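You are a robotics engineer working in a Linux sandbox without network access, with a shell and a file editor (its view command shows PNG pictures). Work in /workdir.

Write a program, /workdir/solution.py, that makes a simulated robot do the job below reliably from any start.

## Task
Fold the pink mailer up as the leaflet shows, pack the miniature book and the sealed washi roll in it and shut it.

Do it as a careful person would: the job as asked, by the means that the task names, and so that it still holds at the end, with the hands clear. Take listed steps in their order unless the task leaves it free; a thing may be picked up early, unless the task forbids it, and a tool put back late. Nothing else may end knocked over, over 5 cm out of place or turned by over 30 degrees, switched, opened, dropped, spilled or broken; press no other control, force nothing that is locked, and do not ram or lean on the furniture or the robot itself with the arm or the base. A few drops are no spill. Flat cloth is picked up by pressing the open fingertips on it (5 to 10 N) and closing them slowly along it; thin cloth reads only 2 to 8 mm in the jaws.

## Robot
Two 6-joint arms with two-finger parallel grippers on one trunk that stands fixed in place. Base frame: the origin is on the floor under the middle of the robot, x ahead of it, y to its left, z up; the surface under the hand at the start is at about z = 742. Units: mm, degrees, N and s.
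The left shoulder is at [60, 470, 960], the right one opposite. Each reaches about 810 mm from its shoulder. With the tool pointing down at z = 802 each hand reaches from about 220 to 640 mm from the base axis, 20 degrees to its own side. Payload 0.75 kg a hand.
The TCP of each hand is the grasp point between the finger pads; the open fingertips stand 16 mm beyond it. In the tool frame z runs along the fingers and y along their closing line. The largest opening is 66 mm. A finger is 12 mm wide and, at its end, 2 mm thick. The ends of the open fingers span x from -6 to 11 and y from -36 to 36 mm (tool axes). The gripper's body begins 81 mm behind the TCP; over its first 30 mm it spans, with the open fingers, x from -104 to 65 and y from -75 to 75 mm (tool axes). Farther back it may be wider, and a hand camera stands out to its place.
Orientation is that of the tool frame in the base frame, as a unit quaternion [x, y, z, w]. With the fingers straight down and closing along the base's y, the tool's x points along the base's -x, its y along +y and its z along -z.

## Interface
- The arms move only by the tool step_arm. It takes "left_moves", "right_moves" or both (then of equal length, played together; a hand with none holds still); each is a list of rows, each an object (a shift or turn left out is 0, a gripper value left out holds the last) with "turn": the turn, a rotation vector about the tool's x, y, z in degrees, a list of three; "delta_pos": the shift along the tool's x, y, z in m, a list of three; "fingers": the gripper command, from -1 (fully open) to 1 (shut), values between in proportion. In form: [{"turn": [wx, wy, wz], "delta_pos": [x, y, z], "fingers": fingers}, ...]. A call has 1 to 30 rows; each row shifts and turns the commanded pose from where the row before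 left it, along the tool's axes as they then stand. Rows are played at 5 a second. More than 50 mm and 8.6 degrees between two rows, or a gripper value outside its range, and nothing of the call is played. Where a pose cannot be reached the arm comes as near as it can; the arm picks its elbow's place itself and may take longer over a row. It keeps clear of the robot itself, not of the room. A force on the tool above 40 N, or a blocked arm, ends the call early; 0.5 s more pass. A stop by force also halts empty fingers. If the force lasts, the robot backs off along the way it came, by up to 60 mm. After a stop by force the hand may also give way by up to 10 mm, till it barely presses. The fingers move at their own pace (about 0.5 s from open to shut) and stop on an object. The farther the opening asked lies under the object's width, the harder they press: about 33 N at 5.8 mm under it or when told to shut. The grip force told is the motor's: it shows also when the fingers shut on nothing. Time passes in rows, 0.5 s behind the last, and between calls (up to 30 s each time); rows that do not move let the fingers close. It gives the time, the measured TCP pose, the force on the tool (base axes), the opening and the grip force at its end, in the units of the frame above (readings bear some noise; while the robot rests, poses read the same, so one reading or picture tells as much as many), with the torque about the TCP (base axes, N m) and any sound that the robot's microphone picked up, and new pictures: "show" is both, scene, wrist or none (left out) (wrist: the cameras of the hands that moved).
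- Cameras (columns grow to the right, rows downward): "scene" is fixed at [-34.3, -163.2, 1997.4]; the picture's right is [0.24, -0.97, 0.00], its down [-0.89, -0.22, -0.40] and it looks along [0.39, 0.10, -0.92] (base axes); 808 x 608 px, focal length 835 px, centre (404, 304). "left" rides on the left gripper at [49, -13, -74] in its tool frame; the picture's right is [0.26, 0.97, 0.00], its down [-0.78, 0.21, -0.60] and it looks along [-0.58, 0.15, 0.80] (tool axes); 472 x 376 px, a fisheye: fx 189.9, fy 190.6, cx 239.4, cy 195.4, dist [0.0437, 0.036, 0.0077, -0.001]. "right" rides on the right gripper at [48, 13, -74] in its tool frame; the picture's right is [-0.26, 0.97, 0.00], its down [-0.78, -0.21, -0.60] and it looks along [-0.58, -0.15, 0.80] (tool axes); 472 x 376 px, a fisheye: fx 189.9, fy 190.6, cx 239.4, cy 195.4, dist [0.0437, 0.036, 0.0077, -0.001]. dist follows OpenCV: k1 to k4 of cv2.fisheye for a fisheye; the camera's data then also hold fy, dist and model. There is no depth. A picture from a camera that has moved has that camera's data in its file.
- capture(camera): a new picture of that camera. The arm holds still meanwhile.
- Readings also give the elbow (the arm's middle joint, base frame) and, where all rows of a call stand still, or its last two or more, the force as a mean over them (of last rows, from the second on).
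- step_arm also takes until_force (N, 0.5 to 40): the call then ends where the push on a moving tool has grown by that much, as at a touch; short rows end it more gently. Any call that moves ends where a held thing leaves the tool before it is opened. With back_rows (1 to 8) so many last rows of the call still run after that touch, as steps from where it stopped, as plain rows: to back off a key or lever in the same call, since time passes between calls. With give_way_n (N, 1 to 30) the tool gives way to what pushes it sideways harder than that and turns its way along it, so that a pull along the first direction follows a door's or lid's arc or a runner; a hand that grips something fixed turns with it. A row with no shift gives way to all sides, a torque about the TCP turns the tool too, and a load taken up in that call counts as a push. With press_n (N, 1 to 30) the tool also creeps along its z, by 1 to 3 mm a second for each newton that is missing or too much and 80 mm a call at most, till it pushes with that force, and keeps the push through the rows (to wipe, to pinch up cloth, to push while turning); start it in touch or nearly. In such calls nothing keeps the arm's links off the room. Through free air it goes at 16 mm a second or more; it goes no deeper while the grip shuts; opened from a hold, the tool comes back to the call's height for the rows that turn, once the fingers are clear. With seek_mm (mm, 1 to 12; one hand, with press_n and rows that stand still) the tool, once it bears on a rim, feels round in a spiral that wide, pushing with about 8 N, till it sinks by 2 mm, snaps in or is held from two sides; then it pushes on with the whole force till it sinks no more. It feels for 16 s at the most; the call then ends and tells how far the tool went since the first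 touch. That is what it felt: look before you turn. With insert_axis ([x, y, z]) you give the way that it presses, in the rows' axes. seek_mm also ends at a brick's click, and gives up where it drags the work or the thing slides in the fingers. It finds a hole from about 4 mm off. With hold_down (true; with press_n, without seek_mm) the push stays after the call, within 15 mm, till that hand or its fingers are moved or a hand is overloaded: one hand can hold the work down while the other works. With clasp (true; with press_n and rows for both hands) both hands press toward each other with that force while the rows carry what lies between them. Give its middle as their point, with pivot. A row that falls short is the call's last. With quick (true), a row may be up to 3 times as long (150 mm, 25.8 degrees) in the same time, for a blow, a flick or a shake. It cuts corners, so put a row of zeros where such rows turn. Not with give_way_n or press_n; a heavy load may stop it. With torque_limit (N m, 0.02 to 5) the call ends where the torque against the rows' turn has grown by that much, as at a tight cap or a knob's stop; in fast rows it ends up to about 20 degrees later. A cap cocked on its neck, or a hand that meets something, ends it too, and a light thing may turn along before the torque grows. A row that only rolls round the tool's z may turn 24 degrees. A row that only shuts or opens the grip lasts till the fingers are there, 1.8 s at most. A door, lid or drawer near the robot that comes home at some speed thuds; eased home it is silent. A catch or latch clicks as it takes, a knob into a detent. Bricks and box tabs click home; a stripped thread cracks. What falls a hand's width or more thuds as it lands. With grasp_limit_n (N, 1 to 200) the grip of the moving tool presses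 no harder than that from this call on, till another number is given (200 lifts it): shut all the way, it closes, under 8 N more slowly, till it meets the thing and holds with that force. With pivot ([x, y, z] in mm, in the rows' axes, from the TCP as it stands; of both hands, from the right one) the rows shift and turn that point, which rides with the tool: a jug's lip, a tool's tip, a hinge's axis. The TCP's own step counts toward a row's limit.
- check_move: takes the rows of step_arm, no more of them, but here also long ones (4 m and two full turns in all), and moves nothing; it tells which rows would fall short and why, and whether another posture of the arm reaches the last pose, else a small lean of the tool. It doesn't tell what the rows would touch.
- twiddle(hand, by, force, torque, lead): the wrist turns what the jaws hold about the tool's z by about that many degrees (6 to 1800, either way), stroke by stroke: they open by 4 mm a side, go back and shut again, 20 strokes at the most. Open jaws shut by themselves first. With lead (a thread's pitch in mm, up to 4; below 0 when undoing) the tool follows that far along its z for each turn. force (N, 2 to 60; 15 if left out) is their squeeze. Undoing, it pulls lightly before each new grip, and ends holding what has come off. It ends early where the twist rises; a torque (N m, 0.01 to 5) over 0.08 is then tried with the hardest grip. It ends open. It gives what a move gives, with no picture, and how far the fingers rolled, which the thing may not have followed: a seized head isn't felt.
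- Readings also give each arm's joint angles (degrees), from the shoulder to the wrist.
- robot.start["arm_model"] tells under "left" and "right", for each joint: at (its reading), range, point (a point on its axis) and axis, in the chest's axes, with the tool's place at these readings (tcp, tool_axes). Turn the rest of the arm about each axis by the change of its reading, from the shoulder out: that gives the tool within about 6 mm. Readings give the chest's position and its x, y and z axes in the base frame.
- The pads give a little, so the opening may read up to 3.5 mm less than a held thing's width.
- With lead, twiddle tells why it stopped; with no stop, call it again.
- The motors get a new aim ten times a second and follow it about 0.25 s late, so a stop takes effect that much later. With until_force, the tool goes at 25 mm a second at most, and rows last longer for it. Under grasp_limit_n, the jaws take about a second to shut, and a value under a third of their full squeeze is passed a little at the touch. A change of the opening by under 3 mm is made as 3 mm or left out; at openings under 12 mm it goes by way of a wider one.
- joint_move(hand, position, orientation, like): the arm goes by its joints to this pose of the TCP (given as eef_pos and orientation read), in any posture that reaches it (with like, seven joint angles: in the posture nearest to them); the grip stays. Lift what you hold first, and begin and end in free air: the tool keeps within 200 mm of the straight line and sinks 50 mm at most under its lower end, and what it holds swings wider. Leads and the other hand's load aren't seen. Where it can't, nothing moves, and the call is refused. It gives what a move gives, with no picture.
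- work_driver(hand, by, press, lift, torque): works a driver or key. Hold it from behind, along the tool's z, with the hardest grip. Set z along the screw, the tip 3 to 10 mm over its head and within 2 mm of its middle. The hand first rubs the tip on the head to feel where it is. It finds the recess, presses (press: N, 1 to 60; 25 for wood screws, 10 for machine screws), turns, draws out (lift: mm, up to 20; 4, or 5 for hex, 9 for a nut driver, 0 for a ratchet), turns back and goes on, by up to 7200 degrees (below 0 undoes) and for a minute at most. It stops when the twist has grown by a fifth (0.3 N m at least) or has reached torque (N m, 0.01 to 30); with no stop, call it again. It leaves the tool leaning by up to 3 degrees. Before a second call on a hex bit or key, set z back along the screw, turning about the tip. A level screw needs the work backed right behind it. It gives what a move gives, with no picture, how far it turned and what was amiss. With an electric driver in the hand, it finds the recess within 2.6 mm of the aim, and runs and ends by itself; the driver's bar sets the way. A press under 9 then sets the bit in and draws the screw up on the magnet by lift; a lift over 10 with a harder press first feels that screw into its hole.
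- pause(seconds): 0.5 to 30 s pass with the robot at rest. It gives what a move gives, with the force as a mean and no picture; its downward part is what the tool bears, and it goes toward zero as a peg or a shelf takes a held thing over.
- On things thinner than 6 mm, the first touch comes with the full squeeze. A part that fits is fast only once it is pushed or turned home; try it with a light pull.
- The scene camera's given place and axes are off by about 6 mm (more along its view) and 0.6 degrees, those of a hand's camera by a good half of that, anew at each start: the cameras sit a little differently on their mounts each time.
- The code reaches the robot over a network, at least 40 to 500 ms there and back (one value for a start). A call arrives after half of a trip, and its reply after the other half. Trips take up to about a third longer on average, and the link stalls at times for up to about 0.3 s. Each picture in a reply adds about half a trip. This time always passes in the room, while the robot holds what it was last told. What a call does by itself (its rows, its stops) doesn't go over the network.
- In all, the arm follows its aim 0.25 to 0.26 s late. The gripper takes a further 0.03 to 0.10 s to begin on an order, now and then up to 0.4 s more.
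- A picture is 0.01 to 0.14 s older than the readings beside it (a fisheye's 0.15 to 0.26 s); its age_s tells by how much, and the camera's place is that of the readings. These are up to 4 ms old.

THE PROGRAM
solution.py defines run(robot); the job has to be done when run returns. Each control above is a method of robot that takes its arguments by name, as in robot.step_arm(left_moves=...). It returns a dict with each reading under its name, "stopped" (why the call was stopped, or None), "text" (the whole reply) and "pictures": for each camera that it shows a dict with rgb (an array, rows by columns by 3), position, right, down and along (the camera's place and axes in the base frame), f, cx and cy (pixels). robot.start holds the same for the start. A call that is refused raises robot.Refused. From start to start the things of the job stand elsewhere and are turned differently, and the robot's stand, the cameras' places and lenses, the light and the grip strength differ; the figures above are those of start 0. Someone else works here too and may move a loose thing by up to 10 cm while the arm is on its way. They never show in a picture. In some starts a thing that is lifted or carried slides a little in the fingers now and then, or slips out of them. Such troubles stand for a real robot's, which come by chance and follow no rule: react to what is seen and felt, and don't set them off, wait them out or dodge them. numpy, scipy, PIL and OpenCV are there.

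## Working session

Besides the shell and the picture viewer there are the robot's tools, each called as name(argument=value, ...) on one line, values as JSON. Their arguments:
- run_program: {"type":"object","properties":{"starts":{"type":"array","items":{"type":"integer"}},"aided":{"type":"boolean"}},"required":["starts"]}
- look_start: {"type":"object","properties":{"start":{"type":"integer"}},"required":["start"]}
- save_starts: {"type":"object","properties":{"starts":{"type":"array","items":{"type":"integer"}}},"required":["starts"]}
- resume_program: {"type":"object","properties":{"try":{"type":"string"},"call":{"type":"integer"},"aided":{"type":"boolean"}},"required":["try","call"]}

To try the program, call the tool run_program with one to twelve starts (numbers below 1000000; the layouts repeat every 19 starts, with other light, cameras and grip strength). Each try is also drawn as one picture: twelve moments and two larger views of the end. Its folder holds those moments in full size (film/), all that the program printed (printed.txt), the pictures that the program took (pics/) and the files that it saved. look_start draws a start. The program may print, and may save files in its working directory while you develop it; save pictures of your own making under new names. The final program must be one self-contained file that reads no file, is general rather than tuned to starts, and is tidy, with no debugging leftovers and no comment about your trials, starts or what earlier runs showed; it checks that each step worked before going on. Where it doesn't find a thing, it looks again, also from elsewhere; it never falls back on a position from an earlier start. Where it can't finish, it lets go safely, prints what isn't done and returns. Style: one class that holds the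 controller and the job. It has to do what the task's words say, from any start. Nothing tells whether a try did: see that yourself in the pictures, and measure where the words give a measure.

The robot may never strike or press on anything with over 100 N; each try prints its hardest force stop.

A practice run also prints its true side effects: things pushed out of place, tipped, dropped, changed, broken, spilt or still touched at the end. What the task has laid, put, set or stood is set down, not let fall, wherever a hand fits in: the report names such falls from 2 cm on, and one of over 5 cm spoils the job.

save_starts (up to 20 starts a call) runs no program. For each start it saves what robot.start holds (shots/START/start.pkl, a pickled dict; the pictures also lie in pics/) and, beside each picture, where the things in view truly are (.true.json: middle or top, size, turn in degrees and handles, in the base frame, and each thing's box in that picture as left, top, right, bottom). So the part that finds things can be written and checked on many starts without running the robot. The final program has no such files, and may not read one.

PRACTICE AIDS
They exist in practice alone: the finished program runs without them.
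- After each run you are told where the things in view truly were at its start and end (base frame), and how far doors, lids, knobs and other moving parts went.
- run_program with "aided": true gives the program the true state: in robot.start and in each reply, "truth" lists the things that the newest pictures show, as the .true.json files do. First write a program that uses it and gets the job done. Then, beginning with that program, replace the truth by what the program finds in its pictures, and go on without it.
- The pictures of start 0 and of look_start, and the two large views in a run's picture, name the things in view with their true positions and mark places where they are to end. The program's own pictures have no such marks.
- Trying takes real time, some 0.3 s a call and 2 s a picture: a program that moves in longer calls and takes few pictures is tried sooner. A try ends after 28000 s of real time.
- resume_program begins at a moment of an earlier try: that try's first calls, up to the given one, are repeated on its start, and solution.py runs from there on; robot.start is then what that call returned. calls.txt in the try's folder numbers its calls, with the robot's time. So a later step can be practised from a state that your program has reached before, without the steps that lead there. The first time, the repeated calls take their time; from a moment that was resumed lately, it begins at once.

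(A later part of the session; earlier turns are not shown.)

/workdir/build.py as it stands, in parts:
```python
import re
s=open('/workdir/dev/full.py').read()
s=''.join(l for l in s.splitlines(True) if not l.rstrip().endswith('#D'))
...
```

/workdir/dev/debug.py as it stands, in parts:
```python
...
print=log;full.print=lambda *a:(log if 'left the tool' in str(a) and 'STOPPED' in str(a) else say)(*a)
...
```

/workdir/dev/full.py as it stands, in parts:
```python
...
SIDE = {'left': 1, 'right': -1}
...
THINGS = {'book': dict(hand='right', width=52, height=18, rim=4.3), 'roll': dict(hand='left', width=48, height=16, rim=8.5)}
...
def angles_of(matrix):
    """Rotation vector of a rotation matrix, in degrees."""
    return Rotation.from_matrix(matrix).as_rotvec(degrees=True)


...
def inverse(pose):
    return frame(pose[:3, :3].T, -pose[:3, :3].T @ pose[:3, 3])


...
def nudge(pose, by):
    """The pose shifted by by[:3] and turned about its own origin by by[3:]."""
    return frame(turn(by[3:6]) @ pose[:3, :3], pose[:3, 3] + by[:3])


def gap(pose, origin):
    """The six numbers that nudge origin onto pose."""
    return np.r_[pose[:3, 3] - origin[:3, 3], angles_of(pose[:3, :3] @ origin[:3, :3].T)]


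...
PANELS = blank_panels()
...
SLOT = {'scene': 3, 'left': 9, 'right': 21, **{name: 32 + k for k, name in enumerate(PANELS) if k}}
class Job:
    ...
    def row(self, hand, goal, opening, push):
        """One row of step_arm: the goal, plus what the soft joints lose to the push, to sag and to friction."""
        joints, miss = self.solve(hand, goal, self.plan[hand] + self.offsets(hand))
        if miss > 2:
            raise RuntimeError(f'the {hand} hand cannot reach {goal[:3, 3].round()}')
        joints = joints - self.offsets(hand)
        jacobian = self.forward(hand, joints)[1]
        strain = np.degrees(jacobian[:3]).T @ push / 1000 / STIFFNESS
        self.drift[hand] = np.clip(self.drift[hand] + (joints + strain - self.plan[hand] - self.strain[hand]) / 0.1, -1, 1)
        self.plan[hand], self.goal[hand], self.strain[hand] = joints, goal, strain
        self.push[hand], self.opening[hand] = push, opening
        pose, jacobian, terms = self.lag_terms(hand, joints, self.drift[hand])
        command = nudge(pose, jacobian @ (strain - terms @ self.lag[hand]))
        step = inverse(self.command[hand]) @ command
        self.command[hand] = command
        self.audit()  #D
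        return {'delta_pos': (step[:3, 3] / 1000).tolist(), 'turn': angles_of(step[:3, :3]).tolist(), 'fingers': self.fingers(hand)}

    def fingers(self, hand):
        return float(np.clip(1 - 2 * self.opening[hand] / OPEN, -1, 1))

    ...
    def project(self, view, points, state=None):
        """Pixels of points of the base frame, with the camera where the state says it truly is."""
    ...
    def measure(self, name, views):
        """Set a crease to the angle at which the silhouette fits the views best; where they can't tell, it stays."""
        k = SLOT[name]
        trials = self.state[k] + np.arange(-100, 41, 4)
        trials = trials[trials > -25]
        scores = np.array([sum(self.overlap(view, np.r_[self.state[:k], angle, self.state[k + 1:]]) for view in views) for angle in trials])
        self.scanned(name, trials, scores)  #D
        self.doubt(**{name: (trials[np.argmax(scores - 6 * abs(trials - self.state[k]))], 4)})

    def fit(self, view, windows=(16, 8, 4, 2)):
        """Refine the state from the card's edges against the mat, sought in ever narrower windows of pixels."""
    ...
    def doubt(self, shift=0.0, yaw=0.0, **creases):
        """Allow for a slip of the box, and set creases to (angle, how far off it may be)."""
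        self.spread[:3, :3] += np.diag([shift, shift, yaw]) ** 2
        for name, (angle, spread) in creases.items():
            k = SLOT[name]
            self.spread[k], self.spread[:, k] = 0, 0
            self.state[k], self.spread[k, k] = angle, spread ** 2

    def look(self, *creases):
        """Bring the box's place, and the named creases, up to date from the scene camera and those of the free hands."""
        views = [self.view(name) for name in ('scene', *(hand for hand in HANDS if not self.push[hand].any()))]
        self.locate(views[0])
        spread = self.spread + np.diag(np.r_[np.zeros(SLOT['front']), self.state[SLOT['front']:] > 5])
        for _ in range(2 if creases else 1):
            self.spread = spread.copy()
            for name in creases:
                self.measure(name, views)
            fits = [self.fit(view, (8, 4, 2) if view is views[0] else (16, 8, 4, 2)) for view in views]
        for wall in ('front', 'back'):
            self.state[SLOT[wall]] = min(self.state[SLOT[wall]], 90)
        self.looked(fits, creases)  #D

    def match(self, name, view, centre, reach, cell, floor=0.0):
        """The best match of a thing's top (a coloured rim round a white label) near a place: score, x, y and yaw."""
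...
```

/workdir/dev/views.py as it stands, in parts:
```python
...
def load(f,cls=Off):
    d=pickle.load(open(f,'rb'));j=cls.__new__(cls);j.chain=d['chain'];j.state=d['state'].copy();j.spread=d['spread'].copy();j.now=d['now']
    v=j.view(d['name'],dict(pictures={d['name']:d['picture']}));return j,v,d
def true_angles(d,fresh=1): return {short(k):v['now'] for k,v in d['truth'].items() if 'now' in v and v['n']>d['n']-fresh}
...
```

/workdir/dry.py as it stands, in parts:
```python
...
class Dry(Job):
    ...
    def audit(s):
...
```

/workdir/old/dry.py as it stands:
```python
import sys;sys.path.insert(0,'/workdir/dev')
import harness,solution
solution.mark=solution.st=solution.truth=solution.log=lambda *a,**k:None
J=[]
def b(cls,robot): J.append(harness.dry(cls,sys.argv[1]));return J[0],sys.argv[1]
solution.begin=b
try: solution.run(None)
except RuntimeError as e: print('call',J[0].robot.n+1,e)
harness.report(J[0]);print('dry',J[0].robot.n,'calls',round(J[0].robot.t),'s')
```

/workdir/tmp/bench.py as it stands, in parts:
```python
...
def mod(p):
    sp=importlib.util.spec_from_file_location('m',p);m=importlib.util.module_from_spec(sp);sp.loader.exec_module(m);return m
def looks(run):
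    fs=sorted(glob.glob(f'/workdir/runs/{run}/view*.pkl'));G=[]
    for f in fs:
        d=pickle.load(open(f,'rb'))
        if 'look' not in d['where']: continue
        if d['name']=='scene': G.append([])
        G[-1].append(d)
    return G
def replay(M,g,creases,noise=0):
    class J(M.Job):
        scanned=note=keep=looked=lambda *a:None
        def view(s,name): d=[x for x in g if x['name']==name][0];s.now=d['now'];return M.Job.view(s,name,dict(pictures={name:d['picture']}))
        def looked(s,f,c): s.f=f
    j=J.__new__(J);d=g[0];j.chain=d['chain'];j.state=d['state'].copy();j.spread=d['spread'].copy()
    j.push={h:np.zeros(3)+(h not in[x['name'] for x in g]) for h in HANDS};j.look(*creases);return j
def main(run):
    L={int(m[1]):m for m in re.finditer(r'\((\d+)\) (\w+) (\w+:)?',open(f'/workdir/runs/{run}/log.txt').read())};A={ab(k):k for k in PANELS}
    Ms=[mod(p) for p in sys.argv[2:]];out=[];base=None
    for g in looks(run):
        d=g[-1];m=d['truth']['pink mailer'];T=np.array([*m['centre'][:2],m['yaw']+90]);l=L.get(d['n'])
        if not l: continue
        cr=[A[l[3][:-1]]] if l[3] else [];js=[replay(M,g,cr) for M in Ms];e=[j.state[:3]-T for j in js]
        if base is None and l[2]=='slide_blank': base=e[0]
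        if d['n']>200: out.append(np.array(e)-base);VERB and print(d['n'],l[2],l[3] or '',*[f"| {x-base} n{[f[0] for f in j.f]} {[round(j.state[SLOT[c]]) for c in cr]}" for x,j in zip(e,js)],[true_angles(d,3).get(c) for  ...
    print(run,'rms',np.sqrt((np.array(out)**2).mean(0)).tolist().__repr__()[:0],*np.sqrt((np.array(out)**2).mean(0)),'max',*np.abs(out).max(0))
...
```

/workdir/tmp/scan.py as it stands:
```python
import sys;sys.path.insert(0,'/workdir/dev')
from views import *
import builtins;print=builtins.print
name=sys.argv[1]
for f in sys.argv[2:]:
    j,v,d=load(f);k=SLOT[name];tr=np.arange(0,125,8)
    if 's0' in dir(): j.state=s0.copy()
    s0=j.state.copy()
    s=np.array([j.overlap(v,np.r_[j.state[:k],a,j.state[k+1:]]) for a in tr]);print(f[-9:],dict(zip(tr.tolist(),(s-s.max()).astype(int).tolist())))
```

```bash
cd /workdir && head -12 runs/071_start8/log.txt | cut -c1-200; head -14 runs/071_start8/calls.txt; echo; head -12 runs/071_start12/log.txt| cut -c1-200; head -14 runs/071_start12/calls.txt; cat dry.py
```

```text
Trouble: row 1 steps farther than a row can; nothing moved.
 (16) attempt  n234,196,189 e10,-4,0  @314,68 y-18 
Trouble: row 6 steps farther than a row can; nothing moved.
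   STOPPED row 9 (row 9: joint 4 at its end (1 is at the shoulder); short by 14.0 mm and 3.0 degrees)
 (34) attempt  n209,150,132 e7,-2,0  @314,68 y-18 
Trouble: row 1 steps farther than a row can; nothing moved.
   STOPPED row 9 (row 9: joint 4 at its end (1 is at the shoulder); short by 13.0 mm and 3.0 degrees)
GAVE UP at cal
END  @314,68 y-18
1 1.4 s joint_move
2 3.2 s joint_move
3 3.5 s capture
4 8.3 s step_arm
5 10.6 s step_arm
6 12.5 s step_arm
7 14.5 s step_arm
8 19.4 s step_arm
9 20.8 s step_arm
10 22.8 s step_arm
11 24.7 s step_arm
12 29.5 s step_arm
13 29.7 s capture
14 30.1 s capture

Trouble: row 1 steps farther than a row can; nothing moved.
 (16) attempt  n240,203,199 e-1,3,-1  @324,-107 y13 
Trouble: row 6 steps farther than a row can; nothing moved.
   STOPPED row 8 (row 8: the arm would meet the robot's body; short by 14.0 mm and 3.0 degrees)
 (34) attempt  n217,129,117 e-1,-1,-1  @324,-107 y13 
Trouble: row 6 steps farther than a row can; nothing moved.
   STOPPED row 9 (row 9: the arm would meet the robot's body; short by 20.0 mm and 4.0 degrees)
GAVE UP at cal
END  @324,-107 y13
1 1.6 s joint_move
2 3.2 s joint_move
3 3.6 s capture
4 8.5 s step_arm
5 11.0 s step_arm
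6 13.0 s step_arm
7 15.1 s step_arm
8 19.9 s step_arm
9 21.3 s step_arm
10 23.3 s step_arm
11 25.4 s step_arm
12 30.0 s step_arm
13 30.3 s capture
14 30.8 s capture
import sys;sys.path.insert(0,'/workdir/dev')
from debug import *
import builtins;print=full.print=builtins.print
def _box(x,y,z,s=12):
    g=[np.linspace(a,b,max(2,int((b-a)/s)+1)) for a,b in(x,y,z)]
    P=np.stack(np.meshgrid(*g,indexing='ij'),-1);m=np.ones(P.shape[:3],bool);m[1:-1,1:-1,1:-1]=0
    return P[m]
BODY=np.vstack([_box((-35,33),(-75,75),(-105,-70)),_box((33,62),(-22,22),(-95,-72)),_box((-108,-35),(-23,23),(-150,-85)),_box((-35,35),(-35,35),(-230,-105))])
F=np.array([(2.5*max(0,1-d/80)+x*min(2.7+.42*d,28),y*min(1.5+.52*d,28),16-d) for d in(0,6,12,18,25,32,39,46,56,66,76) for x in(-1,0,1) for y in(0,1)])
def fingers(op): return np.vstack([F+[0,op/2,0],F*[1,-1,1]-[0,op/2,0]])
class Fake:
    class Refused(Exception): pass
    def __init__(s,start): s.n=0;s.t=0;s.start=start;s.truth={};s.width=None
    def reply(s):
        j=s.j;o={'stopped':None,'text':'','clock':s.t,'pictures':{},'heard':'click, click'}
        for h in HANDS:
            q=j.plan.get(h,np.array(s.start[h+'_joint angles'])[JOINTS]);X=j.forward(h,q)[0]
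            where=[f.name for f in traceback.extract_stack()]
            w=next((v for k,v in dict(lever=58,fold_ear=7,hold=2,seat_wall=8.5,crease_tuck=2,pick=j.width,bear=j.width).items() if k in where),0)
            o.update({h+'_eef_pos':X[:3,3].tolist(),h+'_orientation':Rotation.from_matrix(X[:3,:3]).as_quat().tolist(),h+'_joint angles':np.insert(q,2,0).tolist(),h+'_ft_force':[0,0,0],h+'_opening':j.opening[h] or w})
        return o
    def step_arm(s,**a):
        s.n+=1
        for h in HANDS:
            for r in a.get(h+'_moves',[]):
                if np.linalg.norm(r.get('delta_pos',[0]))>.05 or np.linalg.norm(r.get('turn',[0]))>8.6: s.j.flag('ROW TOO LONG',0,1)
        s.t+=.5+.2*max(len(a.get(h+'_moves',[])) for h in HANDS);return s.reply()
    def joint_move(s,hand,position,orientation,like):
        s.j.plan[hand]=s.j.posture(hand,frame(Rotation.from_quat(orientation).as_matrix(),position));return s.reply()
    def capture(s,**a): s.n+=1;return s.reply()
    pause=capture
class Dry(Job):
    note=keep=looked=peek=found=learn_lag=lambda *a:None
    def view(s,*a): return None
    def fit(s,*a): return 100,.2
    def measure(s,*a): pass
    def inside(s,name): return np.hypot(*(np.array(s.things[name][:2])-s.state[:2]))<60
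    def locate(s,v):
        if not s.state[0]: s.state[:3]=s.blank
    def match(s,name,view,centre,reach,cell,floor=0): s.width=THINGS[name]['width']-1;return (.9,*s.things[name])
    def set_down(s,name,w):
        Job.set_down(s,name,w);X=s.box()@w[0];s.things[name]=(*carry(X,TIP)[:2],np.degrees(np.arctan2(X[1,1],X[0,1])))
    def flag(s,what,v,limit):
        if v<limit:
            names=[f.name for f in traceback.extract_stack() if f.filename.endswith('full.py') and f.name not in('row','rows','move','bear','attempt','fold','<lambda>')]
            k=('.'.join(names[-2:] if names[-1] in('travel','sweep','land','hold','rise','hold_down','feel','unwind') else names[-1:]),what);s.flags[k]=min(s.flags.get(k,999),v)
    def audit(s):
        if len(s.goal)<2: return
        c={h:carry(s.goal[h],np.vstack([BODY,fingers(s.opening[h])])) for h in HANDS}
        if np.linalg.norm(s.goal['left'][:3,3]-s.goal['right'][:3,3])<330: s.flag('hands',cKDTree(c['left']).query(c['right'])[0].min(),12)
        for h in HANDS:
            if s.last.get(h) is s.goal[h]: continue
            s.last[h]=s.goal[h];P=c[h];q=s.plan[h];L=s.chain[h]['limits'];pts=s.forward(h,q)[2]
            s.flag(h[0]+' low',P[:len(BODY),2].min()-TABLE,9);s.flag(h[0]+' x',P[P[:,2]<860,0].min(initial=999),184)
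            s.flag(h[0]+' reach',610-np.linalg.norm(pts[4]-pts[1]),15);s.flag(h[0]+' j5',abs(q[4]),12);s.flag(h[0]+' lim',np.minimum(q-L[:,0],L[:,1]-q).min(),6)
            if CARDS:
                where=[f.name for f in traceback.extract_stack()]
                Q=carry(inverse(s.box()),P if 'pack' in where else P[:len(BODY)])
                for n,X in s.panels().items():
                    if n=='base': continue
                    o=np.array(PANELS[n][3]);l=carry(inverse(X),Q)
                    s.flag(h[0]+' '+ab(n),np.linalg.norm(l-np.clip(l,[*o.min(0),0],[*o.max(0),CARD]),axis=1).min(),9 if 'pack' in where else 4)
            for o in s.obstacles:
                Q=carry(o[1],P);d=np.linalg.norm(Q-np.clip(Q,-o[2],o[2]),axis=1).min();s.flag(h[0]+' '+o[0],d,8)
CARDS='-c' in sys.argv
BASE=FOLDING_PLACE.copy(),PACKING_PLACE.copy()
CORNERS=[(a,b,c) for a in(-9,9) for b in(-9,9) for c in(-4,4)]
def dry(k):
    if k>=100:
        FOLDING_PLACE[:]=BASE[0]+CORNERS[k-100];PACKING_PLACE[:]=BASE[1]+CORNERS[k-100];return (str(CORNERS[k-100]).replace(' ',''),*dry(1)[1:])
    st=pickle.load(open(f'/workdir/shots/{k}/start.pkl','rb'));T=json.load(open(f'/workdir/shots/{k}/pics/000_scene.true.json'))['things']
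    r=Fake(st);j=r.j=Dry(r);N={t['name']:t for t in T};m=N['pink mailer']
    j.blank=(*m['centre'][:2],m['yaw']+90);j.things={n:(*N[f]['centre'][:2],N[f]['yaw']) for n,f in(('book','miniature book'),('roll','sealed washi roll'))}
    j.flags={};j.last={};j.width=0
    j.obstacles=[(t['name'][-7:],inverse(frame(turn([0,0,t.get('yaw',0)]),t['centre'])),np.array(t['size'])/2) for t in T if 'centre' in t and len(t.get('size',[]))==3 and not any(w in t['name'] for w in('mailer','miniature','washi'))]
    try:
        for _,step,*a in j.stages(): step(*a)
        e=''
    except RuntimeError as x: e=f'FAILED {x} {[f.name for f in traceback.extract_tb(x.__traceback__)][1:]}'
    return k,e,j.flags,r.n,round(r.t)
if __name__=='__main__':
    from multiprocessing import Pool
    ks=[int(a) for a in sys.argv[1:] if a.isdigit()] or (range(100,108) if '-m' in sys.argv else range(19))
    R=Pool(min(len(ks),os.cpu_count())).map(dry,ks);A={}
    for k,e,f,n,t in R:
        if e: print(k,e)
        for key,v in f.items(): A.setdefault(key,[]).append((round(v),k))
    for key,v in A.items(): print(*key,'min',min(v),'n',len(v))
    print('calls',R[0][3],'time',R[0][4])
```

```bash
cd /workdir && python3 - <<'E'
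p='/workdir/dev/full.py';s=open(p).read()
s=s.replace('''        command = nudge(pose, jacobian @ (strain - terms @ self.lag[hand]))
        step = inverse(self.command[hand]) @ command
        self.command[hand] = command
        self.audit()  #D
        return {'delta_pos': (step[:3, 3] / 1000).tolist(), 'turn': angles_of(step[:3, :3]).tolist(), 'fingers': self.fingers(hand)}
''','''        step = gap(inverse(self.command[hand]) @ nudge(pose, jacobian @ (strain - terms @ self.lag[hand])), np.eye(4))
        step /= max(1, np.linalg.norm(step[:3]) / 49, np.linalg.norm(step[3:]) / 8.4)
        self.command[hand] = self.command[hand] @ nudge(np.eye(4), step)
        self.audit()  #D
        return {'delta_pos': (step[:3] / 1000).tolist(), 'turn': step[3:].tolist(), 'fingers': self.fingers(hand)}
''')
open(p,'w').write(s)
E
for k in 7 9 10 11; do echo == $k; grep -E "off |At the|Trouble|HEARD|corner|pinched|find|inside" runs/071_start$k/log.txt | sed -E 's/\[[^]]*\] op/op/; s/ +/ /g' | cut -c1-105 | awk '{printf "%s | ", $0; if (NR%3==0) print ""}'; echo; done
```

```text
== 7
 (14) find book 0.73 [ 512. -200. 30.] [508.0, -198.0, 751.0] 30.0 0 | ~ (136) corner 2.0 85.7 op65.9 F[-4 -7 0]  | ~ (169) corner 1.9 85.8 op65.9 F[-2 -7 6]  | 
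 (274) pinched op3.9 F[-2 -3 4]  |  (290) pinched op3.5 F[6 3 3]  |  (320) pinched op4.3 F[-4 7 2]  | 
 (336) pinched op5.5 F[ 4 -10 -5]  |  (359) fold Lo:47/nan n150,123 e4,-2,-0 Lt=14 Li=15 @361,-93 y1 | off Li25/15 Lt6/14 |  (371) fold Lt:49/45 n197,62 e4,-2,-0 Lo=51 Lt=45 @361,-93 y1 | off Li39/16 | 
 (384) pinched op8.6 F[ 4 -10 -3]  |  <387> HEARD click, click |  (459) fold Rt:58/51 n225,138 e4,-2,-1 Ro=51 Rt=51 @362,-65 y1 | off Ri43/23 | 
 (470) pinched op8.6 F[1 2 -5]  |  <472> HEARD click, click |  (491) inside roll 0.0 [377.2 -8.5 0. ] [584.0, 242.0, 750.0] -70.0 0 | 
 (496) find roll 0.58 [590. 238. 0.] [584.0, 242.0, 750.0] -70.0 0 |  (521) inside roll 0.73 [380.4 -38.1 0. ] [376.0, -35.0, 753.0] 19.0 0 |  (525) inside book 0.3 [356.4 -62.1 88.5] [269.0, -430.0, 749.0] 90.0 0 | 
 (530) find book 0.7 [ 272. -428. -90.] [269.0, -430.0, 749.0] 90.0 0 |  (555) inside book 0.83 [378.3 22.8 -90. ] [373.0, 25.0, 754.0] -89.0 0 |  (586) pinched op12.1 F[-5 -3 2]  | 
 (596) let_go n254,159,97 e4,-3,0 @371,-5 y-1 | off Rbe81/90 |  (617) pinched op11.7 F[-4 3 3]  |  (627) let_go n329,85,178 e5,-2,0 @370,-6 y0 | off Rfe81/90 | 
 (649) fold lid:77/92 n317,208,178 e5,-3,-1 lid=92 tuck=88 @364,-5 y0 | off Rfe80/90 |  (668) fold lid:88/92 n306,210,191 e6,-7,-0 | off Rfe79/90 | 
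== 9
 (14) find book 0.71 [ 428. -166. -30.] [433.0, -163.0, 751.0] -29.0 0 | ~ (136) corner 0.0 85.0 op66.1 F[-4 -6 2]  | ~ (169) corner 1.1 84.9 op66.1 F[-3 -5 2]  | 
 (258) fold front:89/86 n212,103 e-6,-3,-0 front=86 Lfe=-14 Rfe=-12 @380,-91 y1 | off Rfe1/-12 |  (270) pinched op3.8 F[-3 -3 4]  |  (275) fold Rbe:89/94 n223,108 e-5,-5,0 Rbe=94 @377,-91 y0 | off Rfe1/-12 | 
 (286) pinched op4.0 F[6 4 1]  |  (321) pinched op4.1 F[-2 4 2]  |  (337) pinched op5.2 F[4 -9 -4]  | 
 (360) fold Lo:47/nan n200,141 e-2,-5,-0 Lt=16 Li=14 @366,-97 y1 | off Li24/14 Lt7/16 |  (372) fold Lt:42/47 n243,52 e-2,-5,-0 Lo=51 Lt=47 @366,-97 y1 | off Li28/14 |  (387) pinched op8.3 F[ 4 -11 -2]  | 
 <390> HEARD click, click |  (433) fold Ro:46/nan n190,194 e-2,-4,-1 Rt=13 Ri=20 @368,-66 y0 | off Rt4/13 Ri33/20 |  (445) fold Rt:60/51 n204,126 e-2,-4,-1 Ro=51 Rt=51 @368,-66 y0 | off Ri45/20 | 
 (456) pinched op8.5 F[4 5 -3]  |  <459> HEARD click, click |  (478) inside roll 0.0 [378. -6.4 0. ] [521.0, 274.0, 750.0] -79.0 0 | 
 (483) find roll 0.88 [520. 266. 0.] [521.0, 274.0, 750.0] -79.0 0 |  (508) inside roll 0.77 [379.9 -34.5 0. ] [383.0, -29.0, 753.0] 101.0 0 |  (512) inside book 0.27 [395.9 -59.5 87. ] [279.0, -429.0, 749.0] -89.0 0 | 
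 (517) find book 0.69 [ 272. -428. -90.] [279.0, -429.0, 749.0] -89.0 0 |  (542) inside book 0.79 [380.8 28.3 88.5] [383.0, 32.0, 754.0] 90.0 0 |  (573) pinched op11.7 F[-3 -4 1]  | 
 (583) let_go n267,167,131 e-1,-5,0 @379,2 y0 | off Rfe80/90 |  (604) pinched op11.9 F[-4 3 2]  |  (614) let_go n313,94,176 e-2,-4,-0 @379,1 y1 | off Rfe80/90 | 
 (637) fold lid:90/92 n340,191,184 e-1,-5,-1 lid=92 tuck=88 @377,0 y1 | off Rfe79/90 | 
== 10
 (14) find book 0.71 [ 470. -198. -15.] [476.0, -193.0, 751.0] 166.0 0 | ~ (136) corner 3.0 86.5 op65.9 F[-4 -8 3]  | ~ (169) corner 2.1 86.2 op65.9 F[-1 -8 2]  | 
 (262) fold front:90/85 n223,135 e-5,-6,-0 front=85 Lfe=-14 Rfe=-11 @373,-90 y1 | off Rfe2/-11 |  (274) pinched op4.0 F[-2 -2 3]  |  (279) fold Rbe:90/93 n227,96 e-5,-6,-1 Rbe=93 @372,-90 y1 | off Rfe2/-11 | 
 (290) pinched op4.0 F[4 2 2]  |  (325) pinched op4.0 F[-3 7 3]  |  (341) pinched op5.5 F[ 6 -10 -5]  | 
 (364) fold Lo:47/nan n253,129 e-1,-6,-0 Lt=15 Li=15 @366,-98 y1 | off Li28/15 Lt4/15 |  (376) fold Lt:47/45 n274,88 e-1,-6,-0 Lo=51 Lt=45 @366,-98 y1 | off Li37/15 |  (389) pinched op8.6 F[ 5 -12 -3]  | 
 <392> HEARD click, click |  (435) fold Ro:37/nan n198,208 e-1,-5,-2 Ri=38 @368,-64 y2 | off Rt13/1 |  (458) pinched op8.4 F[3 6 -6]  | 
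 <461> HEARD click, click |  (480) inside roll 0.0 [375. -7.8 0. ] [553.0, 236.0, 750.0] -68.0 0 |  (485) find roll 0.84 [556. 226. 0.] [553.0, 236.0, 750.0] -68.0 0 | 
 (510) inside roll 0.82 [376.1 -35.3 0. ] [378.0, -29.0, 753.0] 47.0 0 |  (514) inside book 0.26 [402.1 -57.3 -3. ] [282.0, -426.0, 749.0] 92.0 0 |  (519) find book 0.66 [ 274. -428. -90.] [282.0, -426.0, 749.0] 92.0 0 | 
 (544) inside book 0.85 [376.5 22.3 88.5] [377.0, 28.0, 754.0] -91.0 0 |  (564) fold tuck:70/69 n272,199 e0,-6,-0 tuck=69 @376,-2 y-1 | off Lt73/82 |  (575) pinched op12.8 F[-4 -3 1]  | 
 (579) fold Rw:87/88 n265,62 e2,-6,-1 Rw=88 @374,-2 y-1 | off Lt73/82 |  (585) let_go n331,174,61 e1,-6,-1 @374,-1 y-1 | off Lt73/82 |  (594) hold n264,161 e1,-6,-1 @374,1 y-1 | off Lt73/82 | 
 (606) pinched op11.8 F[-2 3 1]  |  (610) fold Lw:90/90 n254,116 e1,-6,-1 back=91 Lw=90 @373,-1 y0 | off Lt72/82 |  (616) let_go n328,117,128 e2,-6,-1 @372,-1 y-1 | off Lt72/82 | 
 (640) fold lid:89/92 n379,254,141 e1,-5,-1 lid=92 tuck=88 @368,1 y-1 | off Lt72/82 | 
== 11
 (14) find book 0.48 [ 472. -298. -21.] [476.0, -302.0, 751.0] 159.0 0 | ~ (136) corner 3.0 85.8 op66.1 F[-3 -5 0]  | ~ (169) corner 1.8 86.1 op66.1 F[-2 -5 2]  | 
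 (262) fold front:71/85 n137,103 e-2,4,0 front=85 Lfe=-15 Rfe=-13 @378,-98 y0 | off Rfe-4/-13 Lfe3/-15 |  (280) fold front:88/nan n170,140 e-3,4,1 Lfe=-20 Rfe=-20 @378,-98 y0 | off Rfe-2/-20 Lfe-3/-20 |  (292) pinched op3.8 F[-2 -2 2]  | 
 (297) fold Rbe:90/93 n233,74 e-4,3,0 Rbe=93 @377,-98 y0 | off Rfe-2/-20 Lfe-2/-20 |  (308) pinched op3.8 F[4 2 0]  |  (313) fold Rfe:89/92 n256,122 e-4,2,0 Rfe=92 @377,-97 y0 | off Lfe0/-20 | 
 (318) right_ears n270,70,129 e-3,2,0 @376,-97 y0 | off Lfe1/-20 |  (327) hold n219,82 e-3,3,1 front=89 @377,-97 y0 | off Lfe0/-20 |  (332) drag n236,81 e-3,3,1 back=82 @367,-104 y0 | off Lfe0/-20 | 
 (343) pinched op3.8 F[-3 5 3]  |  (359) pinched op5.2 F[3 -7 -5]  |  (382) fold Lo:47/nan n259,174 e-2,2,1 Lt=16 Li=15 @366,-104 y0 | off Li27/15 Lt7/16 | 
 (394) fold Lt:54/48 n267,107 e-3,2,1 Lo=51 Lt=48 @366,-104 y0 | off Li47/15 |  (408) pinched op8.0 F[ 5 -12 -4]  |  <411> HEARD click, click | 
 (454) fold Ro:37/nan n218,182 e-3,3,-0 Ri=37 @367,-73 y0 | off Rt13/1 |  (466) fold Rt:44/50 n218,126 e-3,4,-0 Ro=48 Rt=50 @367,-73 y0 | off Ri29/38 |  (477) pinched op8.0 F[5 6 -5]  | 
 <480> HEARD click, click |  (499) inside roll 0.02 [340.3 55. 0. ] [563.0, 112.0, 750.0] -103.0 0 |  (504) find roll 0.71 [558. 114. 0.] [563.0, 112.0, 750.0] -103.0 0 | 
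 (529) inside roll 0.58 [381.1 -34.8 0. ] [384.0, -37.0, 753.0] -45.0 0 |  (533) inside book 0.25 [447.1 -76.8 -10.5] [273.0, -434.0, 751.0] 90.0 0 |  (538) find book 0.65 [ 270. -432. -90.] [273.0, -434.0, 751.0] 90.0 0 | 
 (563) inside book 0.84 [381.4 22.1 87. ] [386.0, 20.0, 754.0] -93.0 0 |  (572) hold n239,92 e-3,1,0 @381,-9 y-2 | off Lt75/83 |  (583) fold tuck:68/69 n262,209 e-3,2,0 tuck=69 @381,-9 y-2 | off Lt73/83 Lbe81/90 | 
 (594) pinched op10.8 F[-3 -2 1]  |  (598) fold Rw:90/89 n274,80 e-3,1,1 Rw=89 @379,-8 y-3 | off Lt73/84 |  (604) let_go n319,162,76 e-3,1,1 @380,-8 y-3 | off Lt73/83 Lfe81/90 | 
 (613) hold n255,147 e-3,2,0 @380,-9 y-2 | off Lt73/83 Lfe81/90 |  (625) pinched op11.5 F[-1 2 2]  |  (629) fold Lw:93/91 n257,96 e-3,2,0 back=91 Lw=91 @379,-10 y-2 | off Lt73/83 | 
 (635) let_go n281,97,158 e-3,2,-0 @379,-10 y-2 | off Lt72/83 |  (656) fold lid:89/92 n289,258,166 e-3,2,-0 lid=92 tuck=88 @379,-9 y-2 | off Lt72/83 | 
```

```bash
cd /workdir && export OMP_NUM_THREADS=1 && python3 dev/views.py runs/071_start7/view64[789]*.pkl runs/071_start11/view26[12]*.pkl runs/071_start11/view013*.pkl; sed -i 's/tr=np.arange(0,125,8)/tr=np.arange(40,105,4)/' tmp/scan.py; python3 tmp/scan.py lid runs/071_start7/view64[789]*.pkl;python3 tmp/scan.py front runs/071_start11/view26[12]*.pkl
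```

```text
w647s.pkl {40: -982, 44: -882, 48: -781, 52: -667, 56: -578, 60: -390, 64: -219, 68: -98, 72: -24, 76: 0, 80: -52, 84: -143, 88: -180, 92: -180, 96: -180, 100: -180, 104: -180}
w648l.pkl {40: -252, 44: -234, 48: -208, 52: -198, 56: -188, 60: -188, 64: -178, 68: -168, 72: -151, 76: -85, 80: -57, 84: -41, 88: 0, 92: -4, 96: -6, 100: -6, 104: -4}
w649r.pkl {40: -29, 44: -29, 48: -29, 52: -29, 56: -29, 60: -29, 64: -29, 68: -29, 72: -28, 76: -9, 80: 0, 84: -7, 88: -29, 92: -29, 96: -29, 100: -29, 104: -29}
w261s.pkl {40: -3828, 44: -3490, 48: -3162, 52: -2757, 56: -2366, 60: -1957, 64: -1540, 68: -1120, 72: -771, 76: -449, 80: -131, 84: -7, 88: -12, 92: -5, 96: -4, 100: -1, 104: 0}
w262r.pkl {40: -348, 44: -228, 48: -147, 52: -115, 56: -117, 60: -92, 64: -68, 68: -39, 72: 0, 76: -35, 80: -70, 84: -197, 88: -220, 92: -208, 96: -206, 100: -201, 104: -201}
```

View /workdir/tmp/a.png

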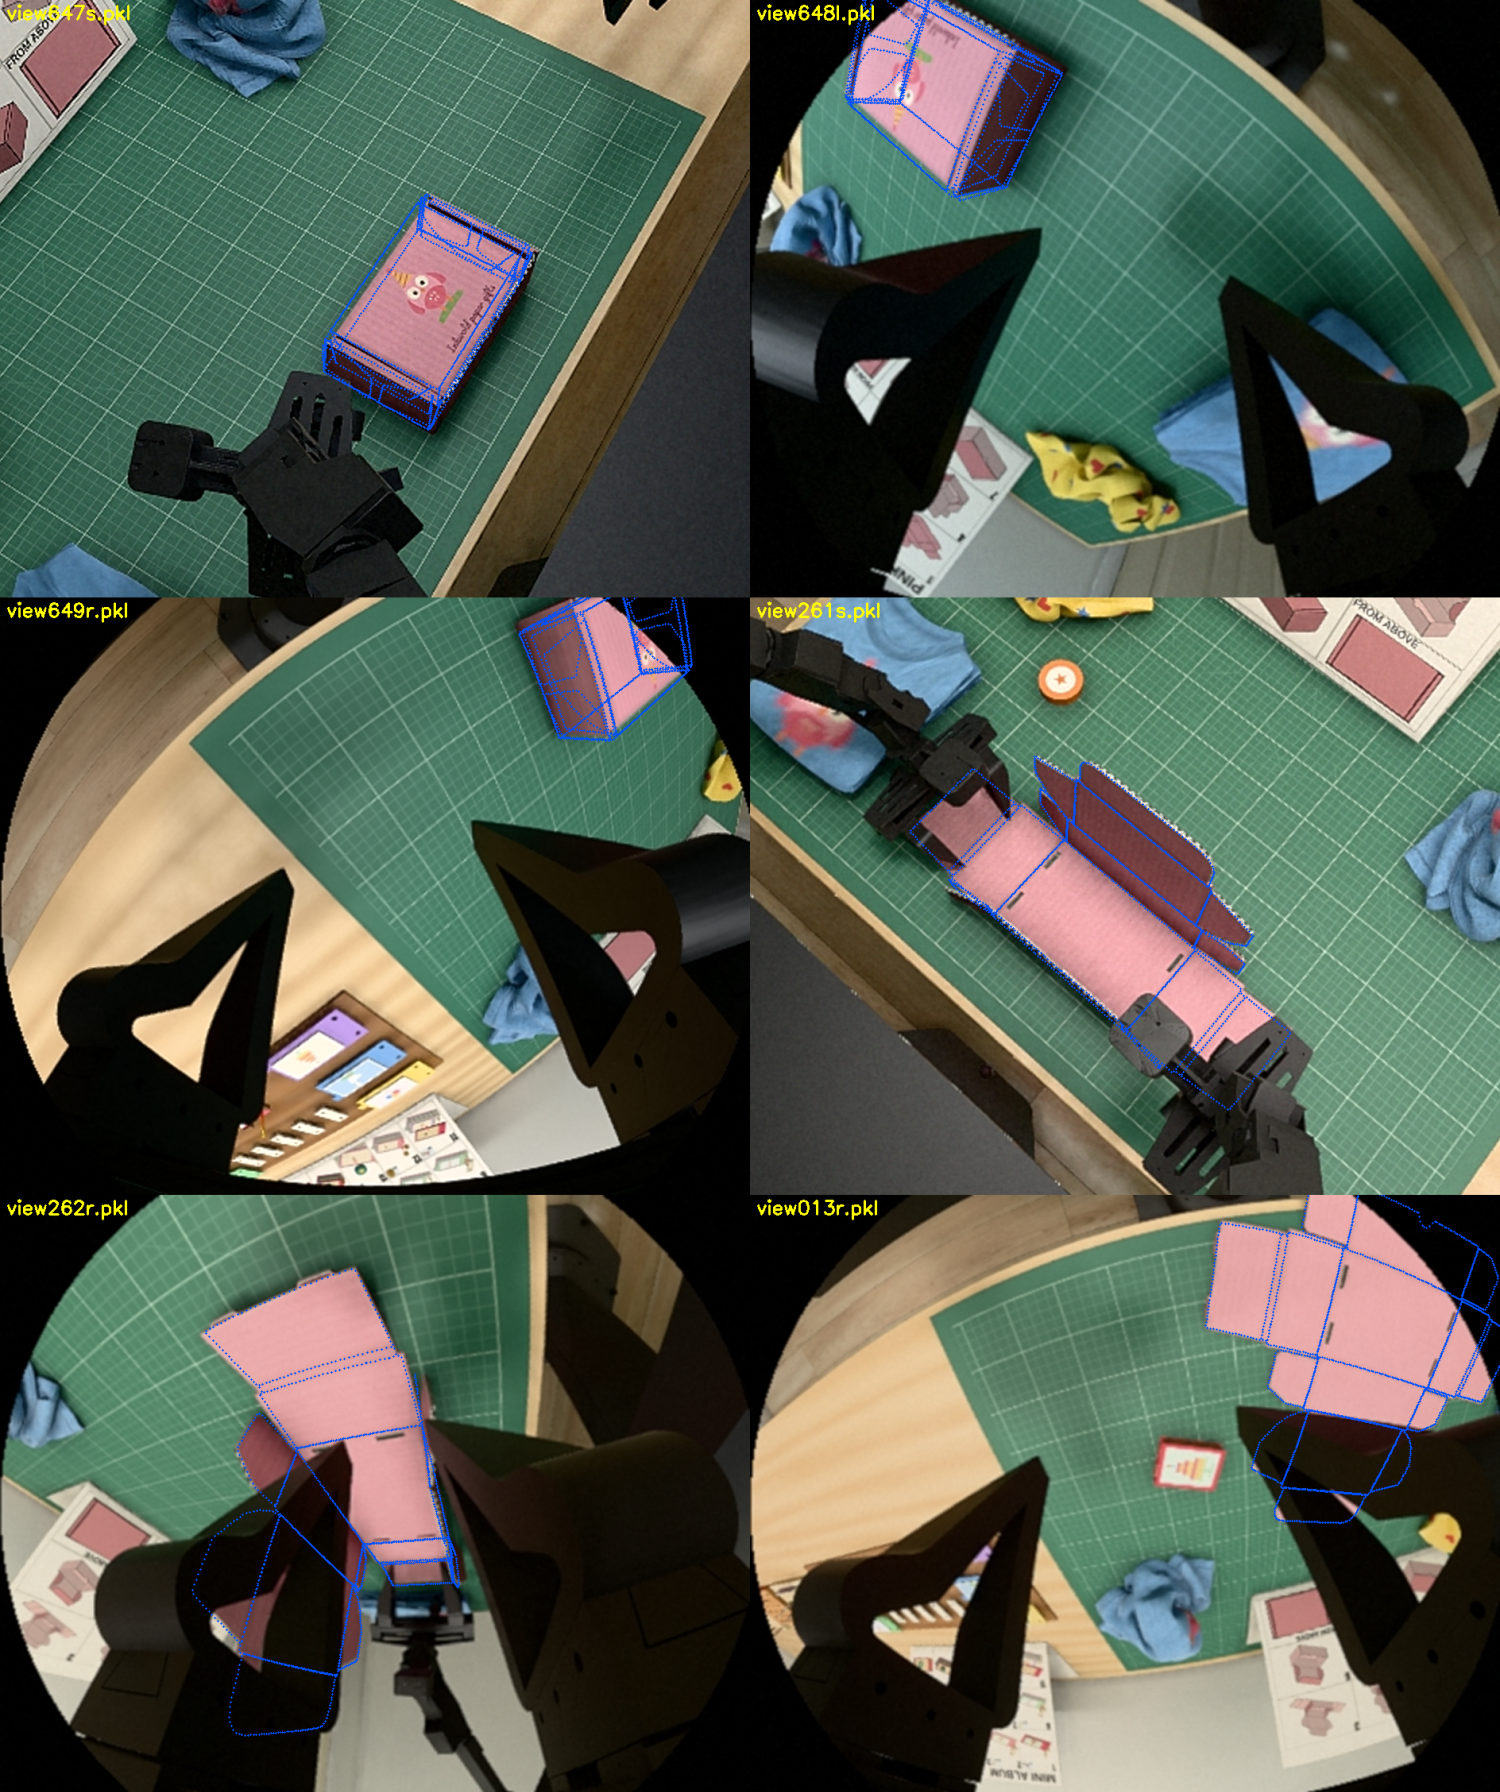

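```bash
cd /workdir && export OMP_NUM_THREADS=1 && nproc && cp dev/full.py tmp/A.py && python3 - <<'E'
s=open('/workdir/dev/full.py').read()
old=s[s.index("        for _ in range(2 if creases else 1):"):s.index("        for wall in ('front', 'back'):\n            self.state[SLOT[wall]] = min")]
new='''        prior = self.state.copy()
        for refining in range(2 if creases else 1):
            self.spread = spread.copy()
            for name in creases:
                self.state[SLOT[name]] = prior[SLOT[name]]
                self.doubt(**{name: (self.measure(name, views) if refining else prior[SLOT[name]], 1)})
            fits = [self.fit(view, (8, 4, 2) if view is views[0] else (16, 8, 4, 2)) for view in views]
'''
s=s.replace(old,new).replace("self.doubt(**{name: (trials[np.argmax(scores - 6 * abs(trials - self.state[k]))], 4)})","return trials[np.argmax(scores - 6 * abs(trials - self.state[k]))]")
open('/workdir/tmp/B.py','w').write(s)
E
cat > tmp/bench2.py <<'E'
import sys,re;sys.path.insert(0,'/workdir/tmp')
from bench import *
def main(run):
    L={int(m[1]):m for m in re.finditer(r'\((\d+)\) (\w+) (\w+:)?',open(f'/workdir/runs/{run}/log.txt').read())};A={ab(k):k for k in PANELS}
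    Ms=[mod(p) for p in sys.argv[2:]];out=[];base=None;prev=None
    for g in looks(run):
        d=g[-1];m=d['truth']['pink mailer'];T=np.array([*m['centre'][:2],m['yaw']+90]);l=L.get(d['n'])
        if l and l[3]:
            c=A[l[3][:-1]];js=[replay(M,g,[c]) for M in Ms];t=true_angles(d,3).get(c,np.nan)
            fail=[np.nan]*len(Ms);tf=np.nan
            if prev:
                p=[dict(x) for x in prev];p[0]['state']=p[0]['state'].copy();tf=p[0]['state'][SLOT[c]];p[0]['state'][SLOT[c]]=g[0]['state'][SLOT[c]]
                fail=[replay(M,p,[c]).state[SLOT[c]] for M in Ms]
            out.append((run,d['n'],ab(c),g[0]['state'][SLOT[c]],t,[j.state[SLOT[c]] for j in js],[j.state[:3]-T for j in js],tf,fail))
        prev=g
    return out
if __name__=='__main__':
    R=sum(Pool(os.cpu_count()).map(main,sys.argv[1].split(',')),[]);pickle.dump(R,open('/workdir/tmp/b2.pkl','wb'))
    K={}
    for r in R: K.setdefault((r[2],r[3]>60),[]).append(r)
    for k,rs in K.items():
        print(k[0],'true',' '.join(f'{r[4]:.0f}' for r in rs))
        for i in range(len(sys.argv)-2): print('   ',sys.argv[2+i][-4:-3],' '.join(f'{r[5][i]:.0f}' for r in rs),'| undone:',' '.join(f'{r[8][i]:.0f}' for r in rs))
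E
time python3 tmp/bench2.py 067_start5,067_start6,067_start7,071_start7,071_start9,071_start10,071_start11,067_start0 tmp/A.py tmp/B.py
```

```text
1
Li true 11 12 11 12 10 12 12 12
    A 11 11 9 10 10 12 14 16 | undone: 3 -0 2 2 0 3 2 2
    B 9 9 9 9 8 12 12 12 | undone: 8 0 0 0 0 4 4 4
Ri true 19 17 19 20 12 17 18 16
    A 18 19 20 20 16 19 18 18 | undone: -1 0 0 1 1 0 -1 0
    B 16 19 19 19 15 19 16 16 | undone: -4 -0 -0 -0 -0 -0 -1 -0
Rbe true 17 17 16 16 17 17 17 16
    A 14 15 14 14 14 14 15 14 | undone: -2 -1 -1 -1 -2 -1 -1 -1
    B 14 14 14 14 14 14 14 14 | undone: -6 -2 -2 -2 -2 -2 -2 -2
Rfe true 17 17 16 16 18 18 17 17
    A 22 16 15 16 21 18 19 21 | undone: 14 -1 -2 -2 3 14 11 12
    B 14 14 14 14 14 14 14 18 | undone: 14 2 -2 -2 14 14 14 14
back true 44 44 43 44 44 43 44 43
    A 46 45 44 45 45 44 46 45 | undone: -0 -0 -0 -0 -1 -0 -0 -1
    B 46 45 43 45 44 45 46 44 | undone: -1 -1 -0 -0 -1 -1 -1 -1
front true 45 46 42 48 42 48 40 0 0 0 0 0 0
    A 47 48 44 49 45 48 40 2 3 4 4 5 5 | undone: 0 -1 2 -1 1 1 0 1 2 5 4 5 5
    B 46 47 43 47 44 47 42 0 3 4 4 5 5 | undone: -1 -2 2 2 2 1 1 1 3 4 4 5 5
back true 86 87 85 85 87 84 85
    A 88 89 87 87 89 85 86 | undone: 43 43 41 42 41 42 43
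    B 88 89 88 86 87 86 86 | undone: 43 43 41 42 42 42 43
front true nan nan 84 84 86 85 85 nan
    A 87 88 90 84 89 90 71 88 | undone: 45 45 43 47 41 48 41 71
    B 90 88 90 82 88 87 82 86 | undone: 47 44 44 46 41 50 42 82
Rbe true 94 95 94 93 94 93 93
    A 89 88 89 91 89 90 90 | undone: -13 -10 -10 -13 -13 -8 -8
    B 88 88 88 90 90 90 90 | undone: -8 -8 -4 -10 -6 -6 -6
Rfe true 93 94 14 92 93 92 92
    A 88 88 88 89 90 91 89 | undone: -9 -17 -16 -12 -8 -10 -18
    B 88 88 88 90 90 90 90 | undone: -8 -12 -12 -10 -10 -10 -10
Lbe true 94 94 93 93 94 93 94
    A 89 88 87 90 91 91 90 | undone: -11 -16 -16 -14 -14 -7 -12
    B 88 88 88 90 90 90 90 | undone: -12 -13 -13 -11 -11 -6 -10
Lfe true 93 93 92 92 93 93 92
    A 88 87 88 90 90 90 90 | undone: -10 -17 -13 -13 -15 -13 -18
    B 88 88 88 90 90 90 90 | undone: -12 -12 -12 -10 -10 -11 -10
Lo true nan nan nan nan nan nan nan
    A 49 47 48 47 47 47 47 | undone: 2 1 1 1 1 1 0
    B 48 45 46 46 47 47 47 | undone: 1 1 0 1 1 1 -2
Lt true 46 49 47 45 47 45 48
    A 50 50 49 49 42 47 54 | undone: 6 53 67 60 52 3 4
    B 50 50 50 50 50 50 50 | undone: -6 50 54 54 50 50 -2
Lo true 90 90 90 90 90 90 90
    A 89 85 89 87 90 89 89 | undone: 51 48 50 49 50 50 49
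    B 89 90 90 90 90 90 89 | undone: 50 50 50 50 50 50 50
Ro true nan nan nan nan nan nan nan nan nan nan nan nan nan
    A 37 37 -1 -0 1 1 1 1 -0 45 46 37 37 | undone: -4 2 2 -1 2 1 2 1 1 -0 1 6 5
    B 39 39 -7 -7 -7 -3 -3 -3 -11 45 46 39 39 | undone: 0 3 3 -7 1 -7 1 -3 8 -11 4 12 8
Rt true 51 51 51 51 50 50
    A 48 53 58 60 53 44 | undone: 3 -1 4 5 -2 -2
    B 50 50 50 50 50 50 | undone: -2 2 -2 6 6 6
Ro true 90 90 90 90 90 90
    A 94 89 89 90 91 90 | undone: 47 47 47 48 48 47
    B 94 90 89 90 90 90 | undone: 47 46 53 49 50 47
tuck true 69 70 69 69 69 69
    A 66 68 66 69 70 68 | undone: -2 -1 -1 -2 71 -0
    B 67 71 67 71 71 67 | undone: 2 35 2 39 71 2
Rw true 89 91 88 89 88 89
    A 90 90 88 90 87 90 | undone: 1 2 -1 1 87 2
    B 90 90 90 90 90 90 | undone: 5 6 2 2 90 5
Lw true 89 91 88 89 90 91
    A 96 90 91 91 90 93 | undone: 93 2 3 1 90 102
    B 90 90 90 94 90 90 | undone: 90 5 5 5 90 102
lid true 92 92 92 92 92 92 92
    A 90 91 77 88 90 89 89 | undone: 11 -2 1 77 14 5 18
    B 91 91 91 91 91 91 91 | undone: 18 1 5 91 9 15 20
real	4m31.049s
user	8m31.570s
sys	0m1.317s
```

```bash
cd /workdir && export OMP_NUM_THREADS=1 && cp tmp/B.py dev/full.py && grep -hE " (near|find) " runs/06[457]_start*/log.txt runs/071*/log.txt | awk '{k=$2" "$3; a[k]=a[k]" "$4} END{for(k in a) print k,a[k]}'; cat > tmp/t.py <<'E'
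import sys;sys.path.insert(0,'/workdir/dev')
from views import *
import builtins;print=builtins.print
for run in sorted(glob.glob('runs/071*')+glob.glob('runs/067*')):
    o=[]
    for f in sorted(glob.glob(run+'/view*.pkl')):
        if not any(abs(int(f[-8:-5])-n)<1 for n in [13,14]) and int(f[-8:-5])<440: continue
        d=pickle.load(open(f,'rb'))
        if 'find' not in d['where']: continue
        j,v,d=load(f)
        name='book' if d['name']=='right' or (d['name']=='scene' and last=='book') else 'roll';last=name
        side=SIDE[THINGS[name]['hand']];s=j.match(name,v,(430,side*250),280,2.0)
        T=[t for k,t in d['truth'].items() if ('miniature' if name=='book' else 'washi') in k][0]['centre']
        c=j.project(v,np.array([T]))[0];v[name]=v[name].copy();cv2.circle(v[name],(int(c[0]),int(c[1])),40,0,-1)
        o.append(f"{name[0]}{d['name'][0]} {s[0]:.2f}/{j.match(name,v,(430,side*250),280,2.0)[0]:.2f}")
    print(run[5:],*o,sep='  ')
E
python3 tmp/t.py
```

```text
find book  0.52 0.49 0.73 0.34 0.39 0.46 0.39 0.42 0.48 0.65 0.51 0.49 0.57 0.5 0.56 0.42 0.56 0.69 0.7 0.73 0.71 0.66 0.48 0.65 0.73 0.7 0.71 0.69
near book  0.73 0.66 0.72 0.72 0.81 0.84 0.82 0.82 0.82 0.86 0.84 0.86 0.8 0.8 0.79 0.77 0.78 0.78 0.79 0.8 0.81 0.84 0.75 0.79 0.79 0.81 0.78 0.56 0.78 0.79 0.81 0.82 0.85 0.87 0.85 0.88 0.79 0.77 0.84 0.87 0.85 0.88 0.84 0.86 0.82 0.81 0.81 0.82 0.76 0.75
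find roll  0.82 0.78 0.69 0.82 0.84 0.74 0.85 0.84 0.71 0.58 0.88
near roll  0.76 0.88 0.91 0.92 0.75 0.79 0.87 0.89 0.9 0.92 0.7 0.79 0.9 0.92 0.9 0.92 0.77 0.83 0.87 0.9 0.89 0.92
067_start0  br 0.50/0.16  bs 0.41/0.09
067_start5  br 0.17/0.17  bs 0.56/0.14  rl 0.16/0.16  rs 0.74/0.18  br 0.34/0.23  bs 0.42/0.28  br 0.37/0.18  bs 0.56/0.27
067_start6  br 0.31/0.04  bs 0.69/0.08  rl 0.13/0.13  rs 0.85/0.09  br 0.58/0.27  bs 0.70/0.35
067_start7  br 0.12/0.10  bs 0.73/0.09
071_start10  br 0.08/0.06  bs 0.71/0.13  rl 0.37/0.22  rs 0.84/0.10  br 0.66/0.24  bs 0.57/0.25
071_start11  br 0.43/0.16  bs 0.48/0.14  rl 0.17/0.17  rs 0.71/0.17  br 0.65/0.24  bs 0.41/0.31
071_start12
071_start7  br 0.11/0.09  bs 0.73/0.08  rl 0.58/0.10  rs 0.58/0.16  br 0.68/0.25  bs 0.70/0.35
071_start8
071_start9  br 0.43/0.00  bs 0.71/0.12  rl 0.62/0.13  rs 0.88/0.09  br 0.56/0.25  bs 0.69/0.30
```

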